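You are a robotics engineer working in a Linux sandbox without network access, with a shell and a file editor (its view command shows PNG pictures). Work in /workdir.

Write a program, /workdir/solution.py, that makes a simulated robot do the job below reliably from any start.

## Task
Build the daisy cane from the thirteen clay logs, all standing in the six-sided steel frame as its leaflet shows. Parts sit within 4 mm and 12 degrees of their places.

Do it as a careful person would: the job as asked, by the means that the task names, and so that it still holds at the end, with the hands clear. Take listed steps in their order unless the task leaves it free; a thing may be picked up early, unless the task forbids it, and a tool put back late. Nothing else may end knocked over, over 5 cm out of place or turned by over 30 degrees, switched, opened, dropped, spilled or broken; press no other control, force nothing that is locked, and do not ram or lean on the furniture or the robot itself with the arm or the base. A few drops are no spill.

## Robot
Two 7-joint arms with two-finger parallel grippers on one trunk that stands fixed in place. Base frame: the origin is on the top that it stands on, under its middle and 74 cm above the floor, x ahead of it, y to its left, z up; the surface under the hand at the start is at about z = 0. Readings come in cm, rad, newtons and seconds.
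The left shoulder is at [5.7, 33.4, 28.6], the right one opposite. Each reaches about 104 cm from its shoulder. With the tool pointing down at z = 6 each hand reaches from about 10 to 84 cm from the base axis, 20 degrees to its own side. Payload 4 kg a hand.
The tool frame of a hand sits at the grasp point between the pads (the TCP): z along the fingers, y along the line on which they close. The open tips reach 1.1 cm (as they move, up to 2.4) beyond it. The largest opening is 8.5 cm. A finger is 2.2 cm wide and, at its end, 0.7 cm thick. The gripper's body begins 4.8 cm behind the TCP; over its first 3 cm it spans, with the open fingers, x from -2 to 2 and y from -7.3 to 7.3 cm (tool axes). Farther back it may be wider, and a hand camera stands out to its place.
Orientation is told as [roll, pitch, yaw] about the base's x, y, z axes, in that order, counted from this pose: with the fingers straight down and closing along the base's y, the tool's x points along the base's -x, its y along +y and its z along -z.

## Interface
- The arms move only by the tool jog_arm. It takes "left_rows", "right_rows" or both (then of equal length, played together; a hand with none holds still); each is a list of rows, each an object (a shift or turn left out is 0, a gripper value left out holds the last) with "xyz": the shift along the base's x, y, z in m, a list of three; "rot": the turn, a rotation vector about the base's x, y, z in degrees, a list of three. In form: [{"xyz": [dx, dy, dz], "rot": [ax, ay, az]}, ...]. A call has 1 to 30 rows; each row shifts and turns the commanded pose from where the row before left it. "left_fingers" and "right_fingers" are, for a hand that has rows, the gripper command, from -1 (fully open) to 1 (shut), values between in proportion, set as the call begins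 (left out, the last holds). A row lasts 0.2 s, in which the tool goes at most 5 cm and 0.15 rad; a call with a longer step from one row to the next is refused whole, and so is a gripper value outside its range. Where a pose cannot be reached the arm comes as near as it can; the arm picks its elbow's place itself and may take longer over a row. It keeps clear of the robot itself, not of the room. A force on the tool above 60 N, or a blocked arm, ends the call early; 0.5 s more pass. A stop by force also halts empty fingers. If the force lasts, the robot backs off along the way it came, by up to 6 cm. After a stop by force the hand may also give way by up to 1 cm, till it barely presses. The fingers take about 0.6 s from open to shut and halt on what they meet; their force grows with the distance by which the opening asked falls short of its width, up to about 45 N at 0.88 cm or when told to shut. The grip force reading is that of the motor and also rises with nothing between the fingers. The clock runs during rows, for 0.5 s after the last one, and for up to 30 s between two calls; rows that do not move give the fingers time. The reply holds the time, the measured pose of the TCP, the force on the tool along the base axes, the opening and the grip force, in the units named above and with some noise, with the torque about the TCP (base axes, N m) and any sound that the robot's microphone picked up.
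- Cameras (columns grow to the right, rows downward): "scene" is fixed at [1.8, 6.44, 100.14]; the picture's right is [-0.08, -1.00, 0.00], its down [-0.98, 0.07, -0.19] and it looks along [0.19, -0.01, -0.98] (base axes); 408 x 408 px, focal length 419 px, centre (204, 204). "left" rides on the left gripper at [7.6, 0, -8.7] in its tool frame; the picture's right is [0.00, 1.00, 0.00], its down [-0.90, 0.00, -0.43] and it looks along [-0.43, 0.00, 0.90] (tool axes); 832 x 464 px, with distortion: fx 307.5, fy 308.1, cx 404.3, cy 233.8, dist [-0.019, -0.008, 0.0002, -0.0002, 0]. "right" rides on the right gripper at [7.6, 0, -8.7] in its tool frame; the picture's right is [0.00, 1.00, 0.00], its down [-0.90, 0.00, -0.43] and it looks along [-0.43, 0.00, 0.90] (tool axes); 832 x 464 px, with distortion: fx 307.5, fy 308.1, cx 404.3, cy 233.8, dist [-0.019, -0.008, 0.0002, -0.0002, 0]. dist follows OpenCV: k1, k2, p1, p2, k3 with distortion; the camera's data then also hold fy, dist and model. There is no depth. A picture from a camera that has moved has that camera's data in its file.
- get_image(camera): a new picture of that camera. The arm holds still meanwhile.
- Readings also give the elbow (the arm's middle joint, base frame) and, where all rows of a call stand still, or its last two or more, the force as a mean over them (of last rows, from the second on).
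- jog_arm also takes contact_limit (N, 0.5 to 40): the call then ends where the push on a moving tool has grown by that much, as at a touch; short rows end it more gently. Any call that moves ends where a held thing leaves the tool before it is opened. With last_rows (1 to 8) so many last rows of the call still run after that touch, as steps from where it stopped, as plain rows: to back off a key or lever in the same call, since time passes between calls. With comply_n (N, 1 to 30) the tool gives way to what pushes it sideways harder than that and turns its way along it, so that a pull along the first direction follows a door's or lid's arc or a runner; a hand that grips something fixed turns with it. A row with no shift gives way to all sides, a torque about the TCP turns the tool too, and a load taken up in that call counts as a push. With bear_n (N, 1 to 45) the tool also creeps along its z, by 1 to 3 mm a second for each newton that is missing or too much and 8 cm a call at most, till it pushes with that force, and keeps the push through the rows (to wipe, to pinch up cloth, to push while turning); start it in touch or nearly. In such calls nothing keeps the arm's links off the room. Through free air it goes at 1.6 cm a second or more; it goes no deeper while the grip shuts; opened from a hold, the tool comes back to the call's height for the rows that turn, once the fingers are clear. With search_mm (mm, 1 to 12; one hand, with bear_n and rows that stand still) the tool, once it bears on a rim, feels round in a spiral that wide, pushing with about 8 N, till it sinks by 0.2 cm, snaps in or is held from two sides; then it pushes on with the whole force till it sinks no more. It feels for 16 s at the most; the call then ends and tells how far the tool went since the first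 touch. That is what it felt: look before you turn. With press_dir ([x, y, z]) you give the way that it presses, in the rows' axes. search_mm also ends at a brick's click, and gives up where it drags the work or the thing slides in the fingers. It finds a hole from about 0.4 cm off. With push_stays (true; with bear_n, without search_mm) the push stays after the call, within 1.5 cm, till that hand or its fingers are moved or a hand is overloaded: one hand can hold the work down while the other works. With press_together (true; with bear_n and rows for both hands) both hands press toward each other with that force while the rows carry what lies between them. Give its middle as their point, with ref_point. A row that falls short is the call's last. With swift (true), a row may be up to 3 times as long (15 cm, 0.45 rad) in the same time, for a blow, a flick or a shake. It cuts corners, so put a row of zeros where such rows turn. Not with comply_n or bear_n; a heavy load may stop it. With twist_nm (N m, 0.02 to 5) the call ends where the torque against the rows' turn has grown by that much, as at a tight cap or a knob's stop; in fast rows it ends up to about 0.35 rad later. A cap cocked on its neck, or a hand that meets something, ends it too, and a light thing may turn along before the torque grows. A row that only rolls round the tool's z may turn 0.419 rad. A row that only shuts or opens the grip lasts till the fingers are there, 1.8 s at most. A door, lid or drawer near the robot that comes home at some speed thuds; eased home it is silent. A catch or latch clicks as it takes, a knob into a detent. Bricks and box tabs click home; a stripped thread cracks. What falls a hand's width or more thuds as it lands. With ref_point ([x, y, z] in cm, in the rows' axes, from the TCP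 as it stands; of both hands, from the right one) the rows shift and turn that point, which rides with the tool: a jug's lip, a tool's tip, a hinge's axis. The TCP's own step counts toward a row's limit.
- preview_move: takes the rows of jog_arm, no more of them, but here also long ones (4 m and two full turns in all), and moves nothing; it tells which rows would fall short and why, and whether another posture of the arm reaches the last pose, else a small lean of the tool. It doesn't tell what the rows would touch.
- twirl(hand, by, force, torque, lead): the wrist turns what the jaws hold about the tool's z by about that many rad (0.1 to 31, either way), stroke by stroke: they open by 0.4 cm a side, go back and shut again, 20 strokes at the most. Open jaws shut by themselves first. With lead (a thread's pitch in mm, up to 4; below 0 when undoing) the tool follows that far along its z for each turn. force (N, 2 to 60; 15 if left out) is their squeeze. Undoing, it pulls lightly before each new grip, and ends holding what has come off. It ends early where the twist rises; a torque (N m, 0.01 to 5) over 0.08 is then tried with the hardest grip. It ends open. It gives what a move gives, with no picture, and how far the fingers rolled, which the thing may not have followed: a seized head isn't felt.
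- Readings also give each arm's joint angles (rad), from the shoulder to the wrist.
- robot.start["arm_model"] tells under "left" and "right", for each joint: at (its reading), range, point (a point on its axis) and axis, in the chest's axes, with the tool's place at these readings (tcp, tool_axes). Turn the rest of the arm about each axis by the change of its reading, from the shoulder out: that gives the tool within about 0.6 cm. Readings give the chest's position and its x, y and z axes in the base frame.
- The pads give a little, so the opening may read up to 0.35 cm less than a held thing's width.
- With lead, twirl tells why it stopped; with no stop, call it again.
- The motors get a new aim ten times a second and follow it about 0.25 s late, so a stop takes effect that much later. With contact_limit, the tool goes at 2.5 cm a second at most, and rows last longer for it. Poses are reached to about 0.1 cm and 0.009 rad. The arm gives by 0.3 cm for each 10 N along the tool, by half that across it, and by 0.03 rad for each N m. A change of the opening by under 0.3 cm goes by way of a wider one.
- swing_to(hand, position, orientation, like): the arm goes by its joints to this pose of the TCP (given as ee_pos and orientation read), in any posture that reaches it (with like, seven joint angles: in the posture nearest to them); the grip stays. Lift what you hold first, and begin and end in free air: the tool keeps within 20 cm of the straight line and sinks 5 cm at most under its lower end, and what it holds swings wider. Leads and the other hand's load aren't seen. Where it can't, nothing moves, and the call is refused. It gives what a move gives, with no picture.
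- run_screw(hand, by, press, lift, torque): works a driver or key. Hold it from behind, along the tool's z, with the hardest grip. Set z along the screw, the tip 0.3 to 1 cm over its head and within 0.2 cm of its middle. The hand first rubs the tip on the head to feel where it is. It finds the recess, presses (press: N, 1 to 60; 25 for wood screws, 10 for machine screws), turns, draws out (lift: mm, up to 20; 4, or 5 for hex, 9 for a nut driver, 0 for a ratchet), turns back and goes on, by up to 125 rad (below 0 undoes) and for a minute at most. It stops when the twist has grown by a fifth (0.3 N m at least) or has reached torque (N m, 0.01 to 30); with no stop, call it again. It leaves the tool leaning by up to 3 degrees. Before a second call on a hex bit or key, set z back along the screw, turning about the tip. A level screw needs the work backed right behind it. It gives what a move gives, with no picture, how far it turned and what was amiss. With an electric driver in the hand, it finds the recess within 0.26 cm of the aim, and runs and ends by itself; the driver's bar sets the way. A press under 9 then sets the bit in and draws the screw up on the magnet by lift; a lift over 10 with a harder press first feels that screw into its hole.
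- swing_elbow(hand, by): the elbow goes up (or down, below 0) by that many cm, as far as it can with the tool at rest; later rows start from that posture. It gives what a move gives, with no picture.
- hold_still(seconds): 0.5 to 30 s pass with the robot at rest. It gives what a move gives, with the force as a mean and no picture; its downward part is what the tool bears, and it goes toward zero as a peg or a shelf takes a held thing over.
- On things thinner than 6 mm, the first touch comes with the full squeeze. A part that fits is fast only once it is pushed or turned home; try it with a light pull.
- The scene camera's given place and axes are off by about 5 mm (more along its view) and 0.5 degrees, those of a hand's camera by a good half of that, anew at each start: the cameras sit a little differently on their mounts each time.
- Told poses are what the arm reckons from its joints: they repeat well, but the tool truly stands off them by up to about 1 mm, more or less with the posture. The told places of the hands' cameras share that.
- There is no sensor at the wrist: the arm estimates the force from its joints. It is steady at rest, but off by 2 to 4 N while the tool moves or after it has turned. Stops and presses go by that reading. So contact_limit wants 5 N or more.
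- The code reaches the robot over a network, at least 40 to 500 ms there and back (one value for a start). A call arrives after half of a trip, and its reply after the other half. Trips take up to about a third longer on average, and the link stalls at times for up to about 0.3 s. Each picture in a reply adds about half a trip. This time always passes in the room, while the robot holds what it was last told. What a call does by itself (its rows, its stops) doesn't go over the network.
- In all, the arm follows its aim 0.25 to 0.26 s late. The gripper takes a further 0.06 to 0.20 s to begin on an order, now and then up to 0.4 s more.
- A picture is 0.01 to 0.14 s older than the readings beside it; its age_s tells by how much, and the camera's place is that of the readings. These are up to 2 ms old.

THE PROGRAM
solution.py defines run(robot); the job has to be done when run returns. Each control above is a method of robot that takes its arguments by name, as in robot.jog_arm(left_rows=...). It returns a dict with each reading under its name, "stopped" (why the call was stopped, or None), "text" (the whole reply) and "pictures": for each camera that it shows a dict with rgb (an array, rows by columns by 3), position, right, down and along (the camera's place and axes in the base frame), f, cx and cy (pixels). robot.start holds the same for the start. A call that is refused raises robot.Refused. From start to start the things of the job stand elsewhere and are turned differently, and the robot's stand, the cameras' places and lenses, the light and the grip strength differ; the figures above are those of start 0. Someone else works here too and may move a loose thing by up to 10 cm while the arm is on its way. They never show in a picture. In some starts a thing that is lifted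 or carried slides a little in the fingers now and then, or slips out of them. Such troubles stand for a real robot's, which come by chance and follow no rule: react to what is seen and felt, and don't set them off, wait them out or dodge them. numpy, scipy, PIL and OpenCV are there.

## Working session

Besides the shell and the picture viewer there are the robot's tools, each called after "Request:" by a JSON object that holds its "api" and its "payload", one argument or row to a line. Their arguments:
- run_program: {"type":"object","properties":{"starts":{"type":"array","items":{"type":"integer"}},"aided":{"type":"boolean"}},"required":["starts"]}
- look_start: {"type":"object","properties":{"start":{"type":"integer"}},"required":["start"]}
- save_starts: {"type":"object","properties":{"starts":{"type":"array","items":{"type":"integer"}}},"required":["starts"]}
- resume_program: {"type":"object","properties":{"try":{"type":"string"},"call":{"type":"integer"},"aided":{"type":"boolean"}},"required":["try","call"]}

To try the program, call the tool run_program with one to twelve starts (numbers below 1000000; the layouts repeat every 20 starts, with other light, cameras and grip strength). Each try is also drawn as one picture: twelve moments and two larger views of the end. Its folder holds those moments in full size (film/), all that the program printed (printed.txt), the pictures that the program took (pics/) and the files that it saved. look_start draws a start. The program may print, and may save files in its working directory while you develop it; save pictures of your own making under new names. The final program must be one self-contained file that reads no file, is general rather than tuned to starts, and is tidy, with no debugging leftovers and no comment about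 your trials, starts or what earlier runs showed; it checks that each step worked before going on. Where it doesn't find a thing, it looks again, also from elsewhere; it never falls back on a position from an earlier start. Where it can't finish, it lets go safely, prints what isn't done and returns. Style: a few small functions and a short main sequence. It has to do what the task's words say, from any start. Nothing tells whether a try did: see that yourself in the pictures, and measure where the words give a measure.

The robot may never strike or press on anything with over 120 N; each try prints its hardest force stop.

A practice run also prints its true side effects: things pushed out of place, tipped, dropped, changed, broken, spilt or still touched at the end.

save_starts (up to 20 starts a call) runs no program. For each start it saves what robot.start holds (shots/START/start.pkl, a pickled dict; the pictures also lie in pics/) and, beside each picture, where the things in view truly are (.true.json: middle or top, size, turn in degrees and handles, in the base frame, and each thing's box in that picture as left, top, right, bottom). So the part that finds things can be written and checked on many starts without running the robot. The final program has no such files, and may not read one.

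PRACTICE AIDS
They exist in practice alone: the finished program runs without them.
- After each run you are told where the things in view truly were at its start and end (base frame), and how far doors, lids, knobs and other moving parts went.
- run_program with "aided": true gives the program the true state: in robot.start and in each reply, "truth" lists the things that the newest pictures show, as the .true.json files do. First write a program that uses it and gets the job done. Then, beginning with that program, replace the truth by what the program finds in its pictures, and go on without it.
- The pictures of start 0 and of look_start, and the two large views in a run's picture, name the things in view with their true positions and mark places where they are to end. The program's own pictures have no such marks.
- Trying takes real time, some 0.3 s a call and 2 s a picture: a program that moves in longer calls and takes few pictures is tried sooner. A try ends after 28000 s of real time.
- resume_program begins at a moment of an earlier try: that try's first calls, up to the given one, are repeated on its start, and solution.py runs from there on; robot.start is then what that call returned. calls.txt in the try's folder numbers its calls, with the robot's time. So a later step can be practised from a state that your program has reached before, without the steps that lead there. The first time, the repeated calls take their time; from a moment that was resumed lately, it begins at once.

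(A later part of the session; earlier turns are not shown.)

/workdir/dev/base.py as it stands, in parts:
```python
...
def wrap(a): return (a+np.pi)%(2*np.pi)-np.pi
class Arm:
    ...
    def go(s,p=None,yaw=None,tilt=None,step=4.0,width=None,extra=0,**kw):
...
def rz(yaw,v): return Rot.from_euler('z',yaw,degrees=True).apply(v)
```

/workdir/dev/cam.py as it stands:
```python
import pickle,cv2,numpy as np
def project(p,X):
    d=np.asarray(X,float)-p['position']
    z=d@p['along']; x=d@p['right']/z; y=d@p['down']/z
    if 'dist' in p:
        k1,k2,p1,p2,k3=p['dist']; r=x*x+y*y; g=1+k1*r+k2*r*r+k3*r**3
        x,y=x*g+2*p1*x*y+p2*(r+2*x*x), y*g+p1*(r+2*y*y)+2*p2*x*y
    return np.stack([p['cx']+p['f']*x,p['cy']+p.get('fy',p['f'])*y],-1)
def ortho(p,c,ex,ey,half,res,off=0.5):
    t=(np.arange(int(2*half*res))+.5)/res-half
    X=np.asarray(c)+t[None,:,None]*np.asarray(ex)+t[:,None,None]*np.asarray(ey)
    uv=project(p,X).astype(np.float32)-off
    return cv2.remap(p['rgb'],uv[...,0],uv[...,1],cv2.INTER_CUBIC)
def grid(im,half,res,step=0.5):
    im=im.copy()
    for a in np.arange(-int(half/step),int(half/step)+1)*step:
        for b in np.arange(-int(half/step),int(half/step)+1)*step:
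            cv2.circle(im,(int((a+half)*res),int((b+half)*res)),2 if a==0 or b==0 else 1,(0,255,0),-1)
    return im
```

View /workdir/dev/a.png

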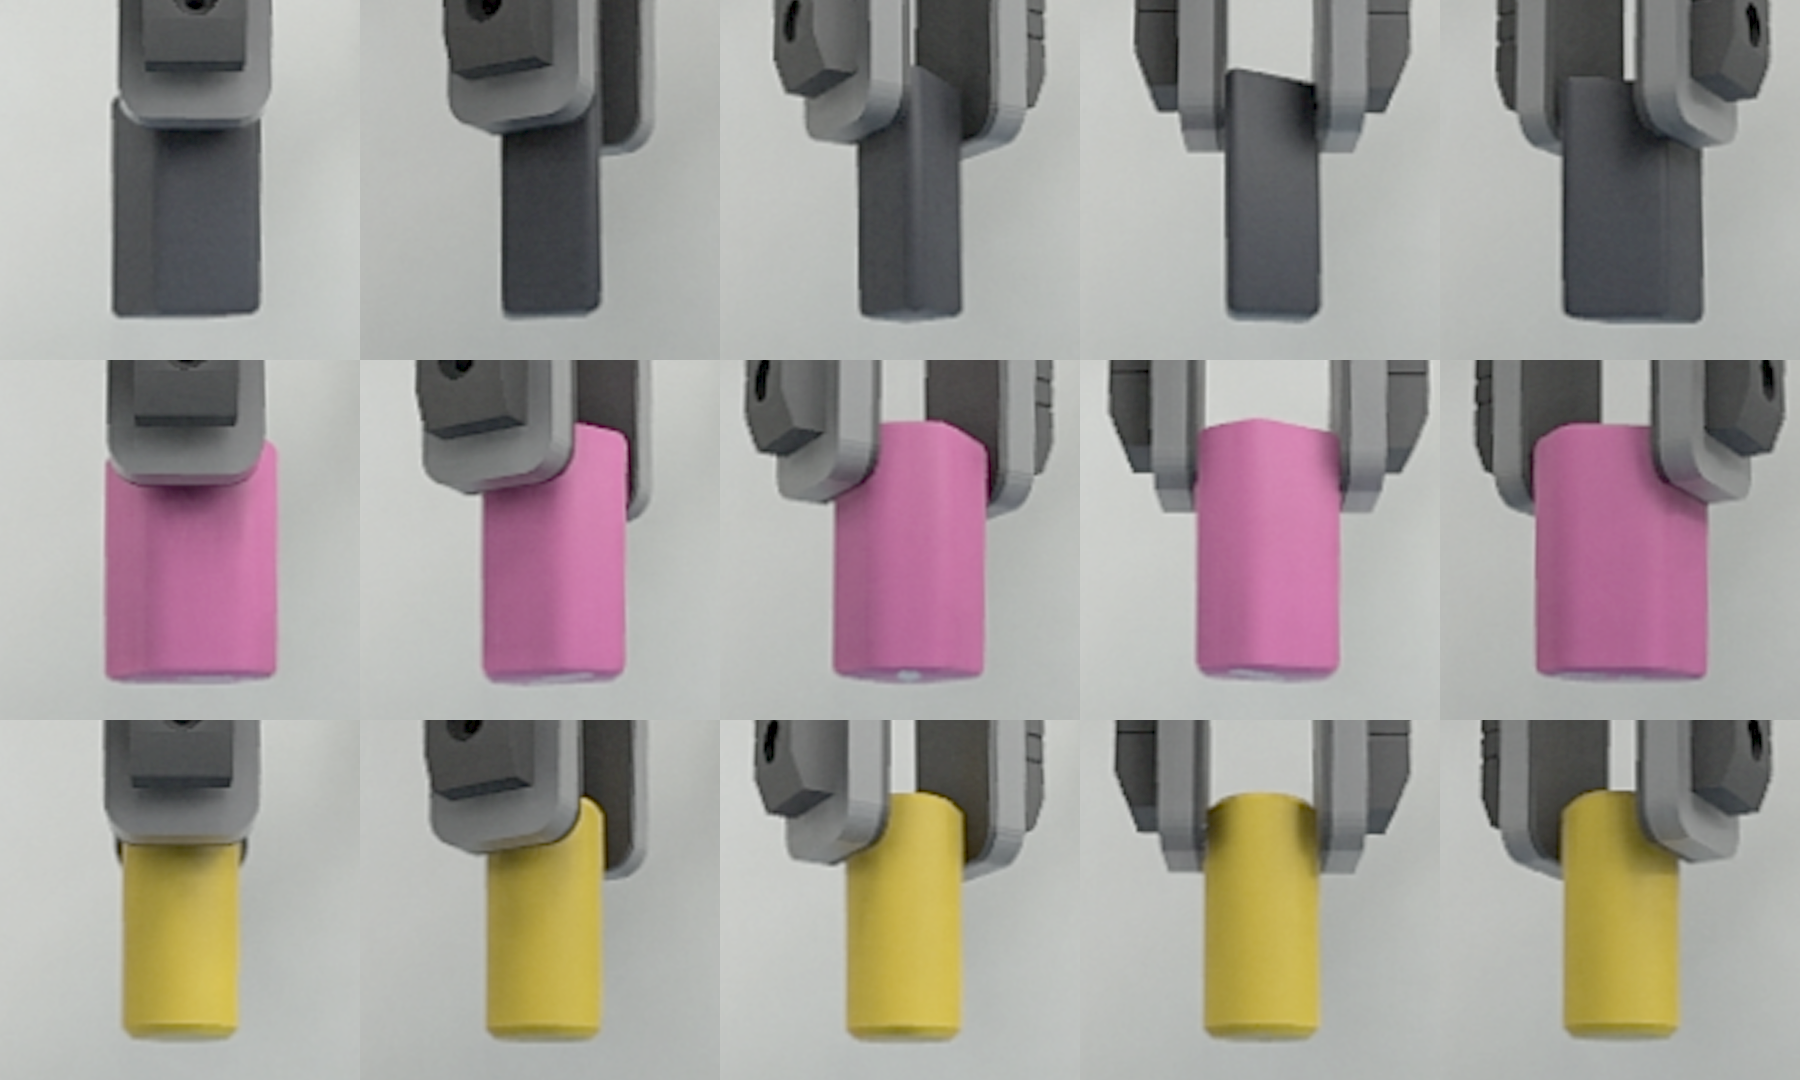

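View /workdir/dev/b.png

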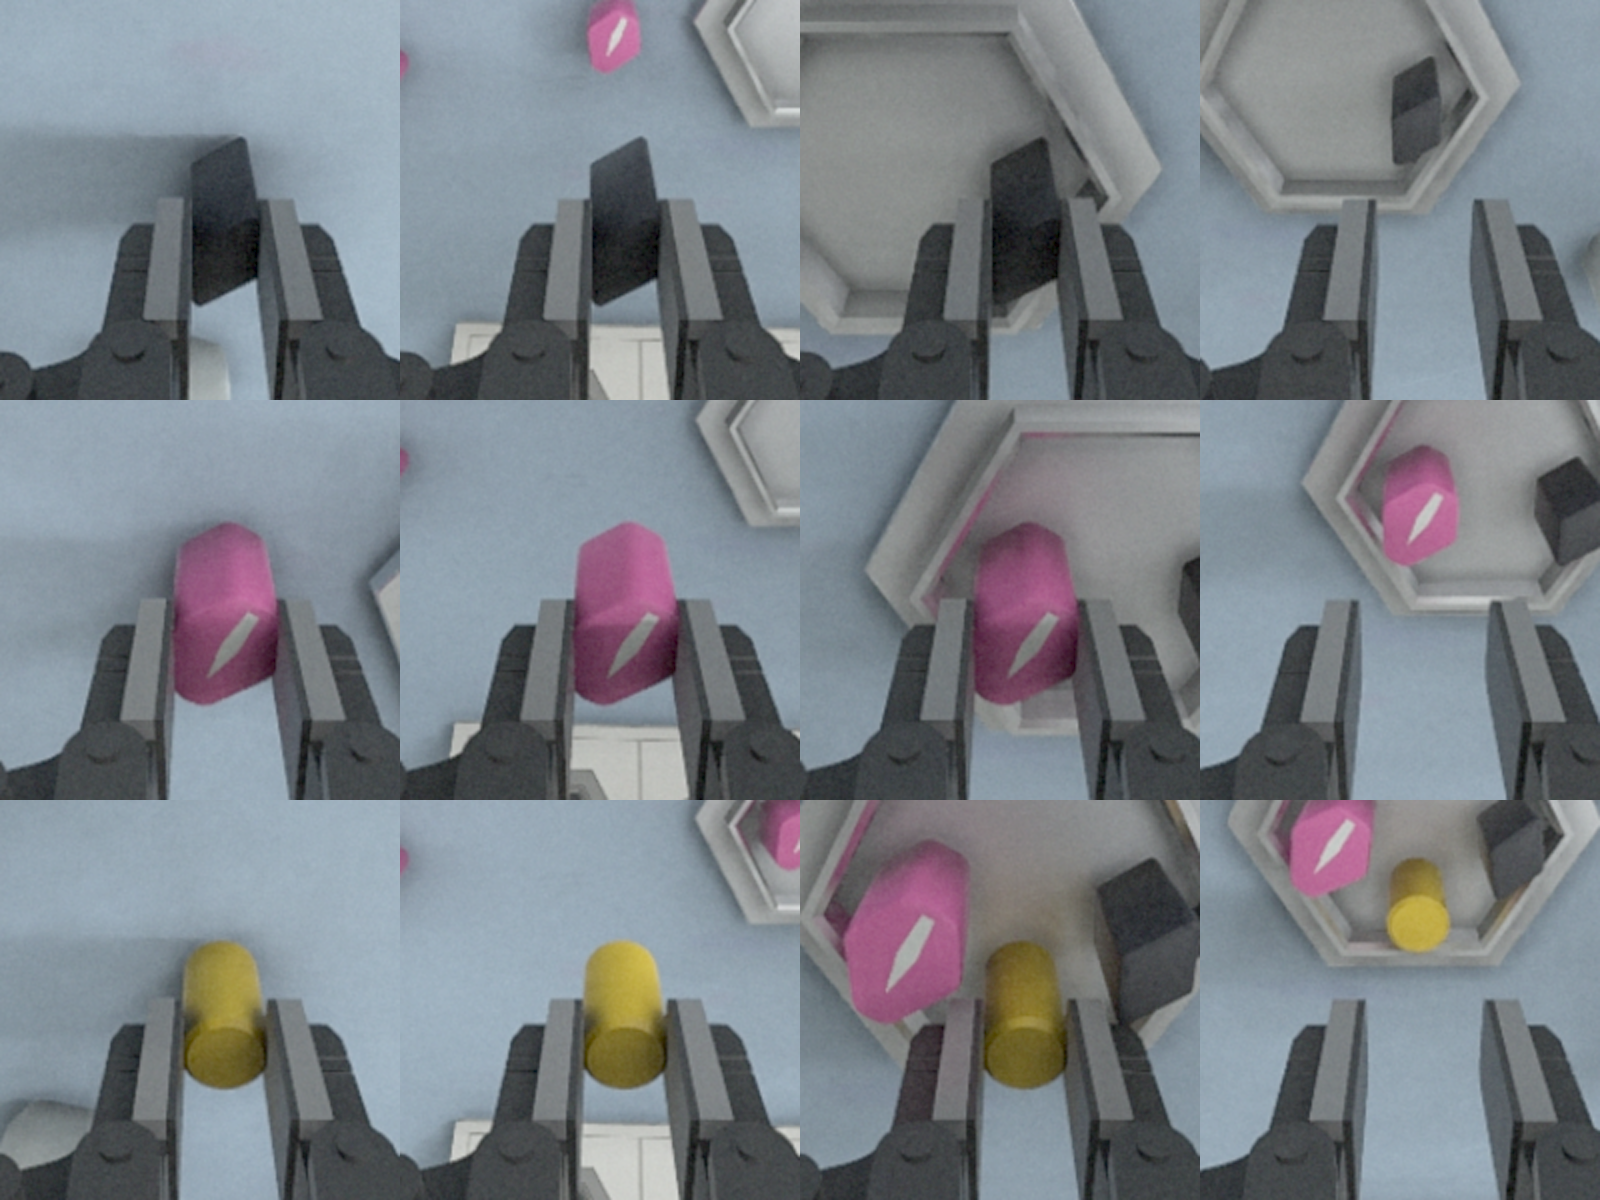

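```bash
cd /workdir; cat > dev/v.py <<'E'
from cam import *
import json
FR={}
for s in range(20):
    th={}
    for c in ('scene','left','right'):
        for t in json.load(open(f'shots/{s}/pics/000_{c}.true.json'))['things']: th[(t['name'],tuple(t['centre']))]=t
    f=[t['centre'][:2] for t in th.values() if 'frame' in t['name']]
    if f: f=np.array(f[0])
    else: f=np.array(min([t['centre'][:2] for t in th.values() if 'post' in t['name']]))-[9,46.3]
    FR[s]=[round(float(v),1) for v in f]
    L=np.array([t['centre'][:2] for t in th.values() if 'log' in t['name']])
    dl=np.linalg.norm(L-[6,33],axis=1);dr=np.linalg.norm(L-[6,-33],axis=1)
    print(s,f.round(1),(L-f).min(0).round(1),(L-f).max(0).round(1),'near frame %.1f'%np.linalg.norm(L-f,axis=1).min(),'post %.1f'%np.linalg.norm(L,axis=1).min(),[(list(map(float,l)),round(a),round(b)) for l,a,b in zip(L,dl,dr) if min(a,b)<25 and max(a,b)>58])
print(FR)
def L(n): return list(pickle.load(open(f'runs/004_start0/{n}.pkl','rb'))['pictures'].values())[0]
d=pickle.load(open('shots/0/start.pkl','rb'))['pictures']
a=grid(ortho(d['right'],[40,0,0],[0,-1,0],[-1,0,0],60,5),60,5,10)
b=grid(ortho(L('right_6'),[33,5,2.2],[0,-1,0],[-1,0,0],6,50),6,50,1)
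c=cv2.resize(L('right_7')['rgb'][110:310,304:504],None,fx=3,fy=3,interpolation=cv2.INTER_CUBIC)
cv2.imwrite('dev/a.png',np.hstack([a,b,c])[...,::-1])
E
python3 dev/v.py
```

```text
0 [33.  5.] [-20.  -26.1] [ 7.6 22.5] near frame 9.9 post 17.8 [([29.0, 27.5], 24, 65)]
1 [28.  5.] [-16.8 -31.5] [14.7 17.7] near frame 8.6 post 11.6 [([23.8, 22.7], 21, 58), ([25.5, -26.5], 63, 21)]
2 [33. 10.] [-21.5 -19.5] [14.8 20.8] near frame 10.4 post 19.6 [([24.1, 27.8], 19, 63)]
3 [33.  0.] [-18.7 -34.2] [12.4 26.4] near frame 10.0 post 15.5 [([28.2, 23.6], 24, 61), ([23.5, -23.6], 59, 20), ([18.4, 26.4], 14, 61), ([21.9, -34.2], 69, 16)]
4 [33.  0.] [-16.2 -26.1] [13.9 18.4] near frame 9.5 post 20.2 []
5 [28. 15.] [-23.8 -30.4] [13.  26.1] near frame 12.3 post 14.5 []
6 [28.  5.] [-16.8 -36.3] [14.3 22. ] near frame 9.4 post 15.5 [([28.3, -31.3], 68, 22), ([26.9, -25.0], 62, 22)]
7 [33.  0.] [-13.6 -17.7] [16.8 23.9] near frame 11.0 post 23.1 []
8 [33.  5.] [-18.1 -20.5] [13.5 22.5] near frame 12.0 post 17.6 []
9 [33.  0.] [-16.6 -29.2] [14.7 20.6] near frame 9.3 post 17.3 []
10 [33. -5.] [-21.1 -31.8] [15.6 21.9] near frame 10.5 post 16.6 []
11 [28.  0.] [-13.8 -36.6] [15.2 19.4] near frame 10.0 post 15.1 []
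12 [28.  0.] [-17.2 -32.3] [15.4 23.4] near frame 9.9 post 13.2 [([28.4, 23.4], 24, 61), ([16.7, -26.3], 60, 13)]
13 [28.  5.] [-20.6 -24.5] [13.1 21.4] near frame 9.9 post 15.7 []
14 [ 33. -15.] [ -8.8 -34.4] [13.  25.3] near frame 9.3 post 26.9 [([27.0, -37.4], 73, 21), ([28.6, -27.0], 64, 23)]
15 [33. 10.] [-20.  -17.3] [15.3 23.3] near frame 10.0 post 13.3 [([29.9, 33.3], 24, 70), ([16.3, 28.0], 11, 62)]
16 [33. -5.] [-22.2 -31.2] [14.3 21.9] near frame 12.2 post 10.8 []
17 [28.  0.] [-18.5 -17.1] [16.6 22. ] near frame 9.3 post 11.6 []
18 [33. 10.] [-18.6 -25.6] [12.7 23.1] near frame 12.3 post 22.2 [([20.5, 23.9], 17, 59), ([19.8, 29.7], 14, 64)]
19 [33.  5.] [-19.8 -33. ] [15.2 16.2] near frame 10.3 post 13.4 []
{0: [33.0, 5.0], 1: [28.0, 5.0], 2: [33.0, 10.0], 3: [33.0, 0.0], 4: [33.0, 0.0], 5: [28.0, 15.0], 6: [28.0, 5.0], 7: [33.0, 0.0], 8: [33.0, 5.0], 9: [33.0, 0.0], 10: [33.0, -5.0], 11: [28.0, 0.0], 12: [28.0, 0.0], 13: [28.0, 5.0], 14: [33.0, -15.0], 15: [33.0, 10.0], 16: [33.0, -5.0], 17: [28.0, 0.0], 18: [33.0, 10.0], 19: [33.0, 5.0]}
```

View /workdir/dev/a.png

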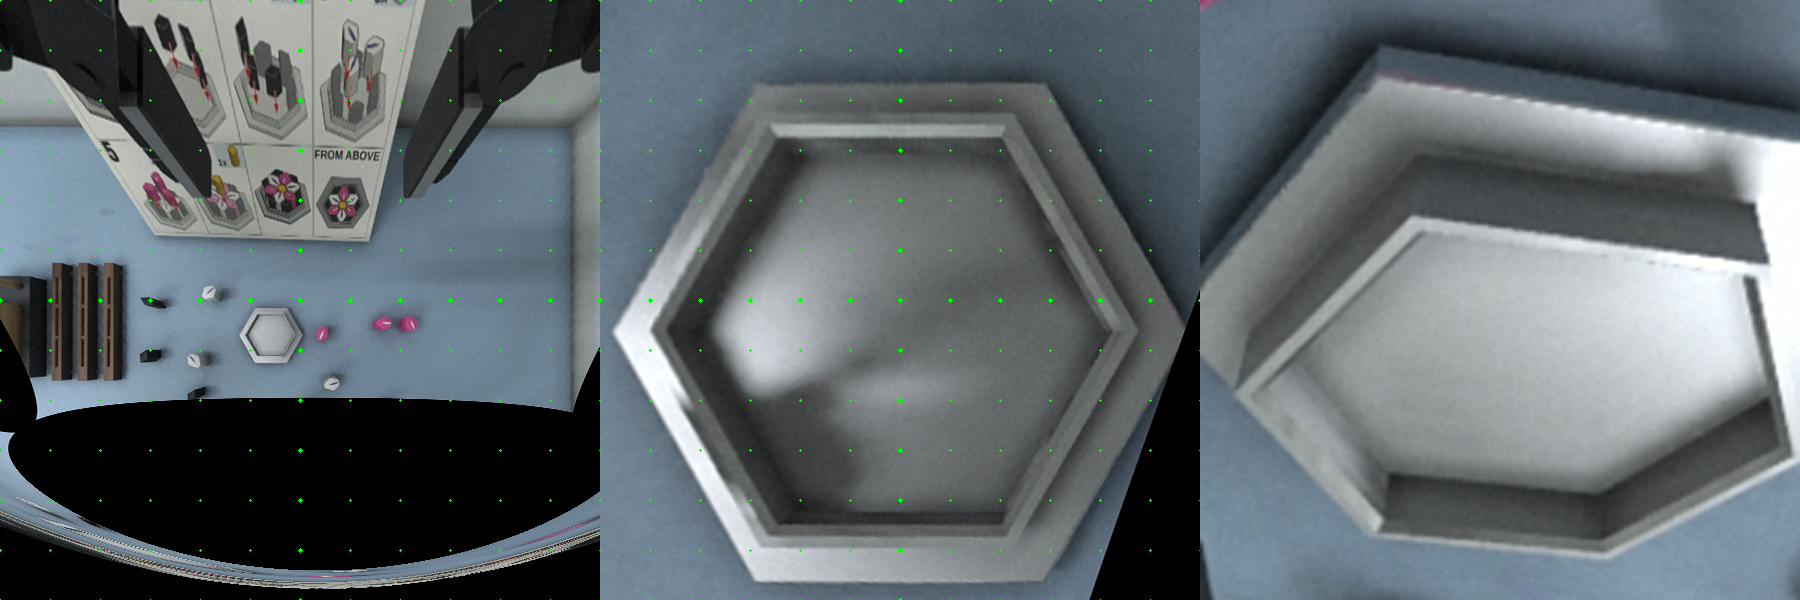

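```bash
cd /workdir; cat dev/base.py | sed 's/^        print(s.side,p.round(2).*$/        pass/; s/; print(r\[.text.\])/; print("STOP",r["time_s"],r["stopped"],{k:v for k,v in r.items() if "sound" in k or "hear" in k})/' > solution.py; cat >> solution.py <<'E'
import json
TR={}
def snap(a,name):
    r=a.robot.get_image(camera=a.side)
    p=r['pictures'][a.side]
    TR[name]=dict(side=a.side,pos=[float(v) for v in p['position']],truth=r['truth'],state={k:v for k,v in a.r.items() if k.startswith(a.side)})
    json.dump(TR,open('truth.json','w'))
    return r['truth']
def near(tr,kind,p):
    c=[t for t in tr if kind in t['name']]
    return min(c,key=lambda t:np.linalg.norm(np.array(t['centre'])-p)) if c else None
def show(tag,a,t):
    if t is None: print('   ',tag,None); return
    rel=rz(-np.degrees(a.yaw),np.array(t['centre'])-a.g('ee_pos'))
    print('   ',tag,a.r['time_s'],t['centre'],t['yaw'],'tilt',t['tilt'],'rel',rel.round(2),'w',a.g('grip_width'),a.g('gripper_force'))
def settle(a,goal,yaw=None):
    goal=np.array(goal,float); a.go(goal,yaw=yaw,extra=1)
    for i in range(3):
        e=goal-a.g('ee_pos')
        if np.linalg.norm(e[:2])<0.035: break
        a.go(a.p+0.8*e,extra=1)
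def run(robot):
    arms=[Arm(robot,'right'),Arm(robot,'left')]
    tr=robot.start['truth']
    f=[t['centre'][:2] for t in tr if 'frame' in t['name']]
    F=np.array(f[0]) if f else np.array(min([t['centre'][:2] for t in tr if 'post' in t['name']]))-[9,46.3]
    logs=[t for t in tr if 'log' in t['name']]
    print('frame',F,len(logs))
    def park(a): a.go([a.p[0],a.p[1],max(a.p[2],20)]); a.go([32,a.sg*max(28,a.sg*F[1]+27),34],yaw=a.sg*70)
    for a in arms:
        a.go([min(a.p[0],45),a.p[1],36]); park(a); print(a.g('joint angles'),a.g('elbow'))
        a.r=robot.swing_elbow(hand=a.side,by=20); print(a.g('joint angles'),a.g('elbow'),a.r['stopped'])
    for a in arms:
        a.go([32,a.sg*14,36],yaw=0,tilt=20,extra=1); snap(a,'survey_'+a.side)
    for a in arms: a.go(tilt=0); park(a)
    plan=[('black',d,3.6) for d in (30,-30,-90,-150,150,90)]+[('white',d,2.42) for d in (60,-60,180)]+[('pink',d,2.42) for d in (0,120,-120)]+[('yellow',0,0)]
    cur=None
    for i,(kind,deg,rad) in enumerate(plan):
        c=[t for t in logs if kind in t['name']]
        if not c: continue
        t=min(c,key=lambda t:np.linalg.norm(t['centre'][:2]-F)); logs.remove(t)
        p=np.array(t['centre'])
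        a=min(arms,key=lambda a:abs(np.linalg.norm(p[:2]-[6,33*a.sg])-46)-(6 if a is cur else 0))
        if cur is not None and cur is not a: park(cur)
        w={'black':1.45,'yellow':1.8}.get(kind,2.1)
        def gyaw(t):
            want=np.arctan2(*(np.array(t['centre'][:2])-F)[::-1])
            return min((30,-30,150,-150),key=lambda g:abs(wrap(np.radians(t['yaw']+g)-want)))
        g=gyaw(t)
        if cur is not a: a.go([*F,30],yaw=t['yaw']+g)
        cur=a
        a.go([*p[:2],12],yaw=t['yaw']+g,width=w+1.4)
        t2=near(snap(a,f'{i}_look'),kind,p)
        print(i,kind,a.side,p,g,a.g('joint angles'))
        if np.linalg.norm(t2['centre']-p)>0.2: print('MOVED',t,t2); t=t2;p=np.array(t['centre']);g=gyaw(t); a.go([*p[:2],12],yaw=t['yaw']+g)
        settle(a,[*p[:2],7]); snap(a,f'{i}_pre')
        a.go(a.p-[0,0,1.8],step=0.9,extra=1); a.go(width=w-0.5,extra=2)
        show('grip',a,near(snap(a,f'{i}_grip'),kind,a.p-[0,0,3.4]))
        a.go(a.p+[0,0,6],step=2)
        S=np.array([*F,0])+rz(deg,[rad,0,0])
        y=deg+g
        if kind=='black': y=min((y,y+180),key=lambda v:abs(wrap(np.radians(v)-a.yaw)))
        if kind=='yellow': y=np.degrees(a.yaw)
        a.go(S+[0,0,11.2],yaw=y,step=3)
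        settle(a,S+[0,0,10.6])
        t=near(snap(a,f'{i}_over'),kind,a.p-[0,0,3.4]); show('over',a,t)
        if a.g('gripper_force')<5: print('LOST'); continue
        a.go(a.p-[0,0,10.6-(6.12 if kind=='black' else 7.0)],step=0.3,contact_limit=6)
        show('down',a,near(snap(a,f'{i}_down'),kind,a.p-[0,0,3.4]))
        a.go(width=w+0.5,extra=2); a.go(a.p+[0,0,2.5],step=1)
        a.go(np.array([*F,9])+rz(np.degrees(a.yaw),[4,0,0]),width=8.5,extra=1)
        t=near(snap(a,f'{i}_after'),kind,S+[0,0,2.7])
        print('    END',rz(-deg,np.array(t['centre'])-S).round(2),np.degrees(wrap(np.radians(t['yaw']-deg))).round(),t['tilt'])
        a.go(a.p+[0,0,3])
    park(cur)
E
cp solution.py dev/aided1.py
```

```text
(no output)
```

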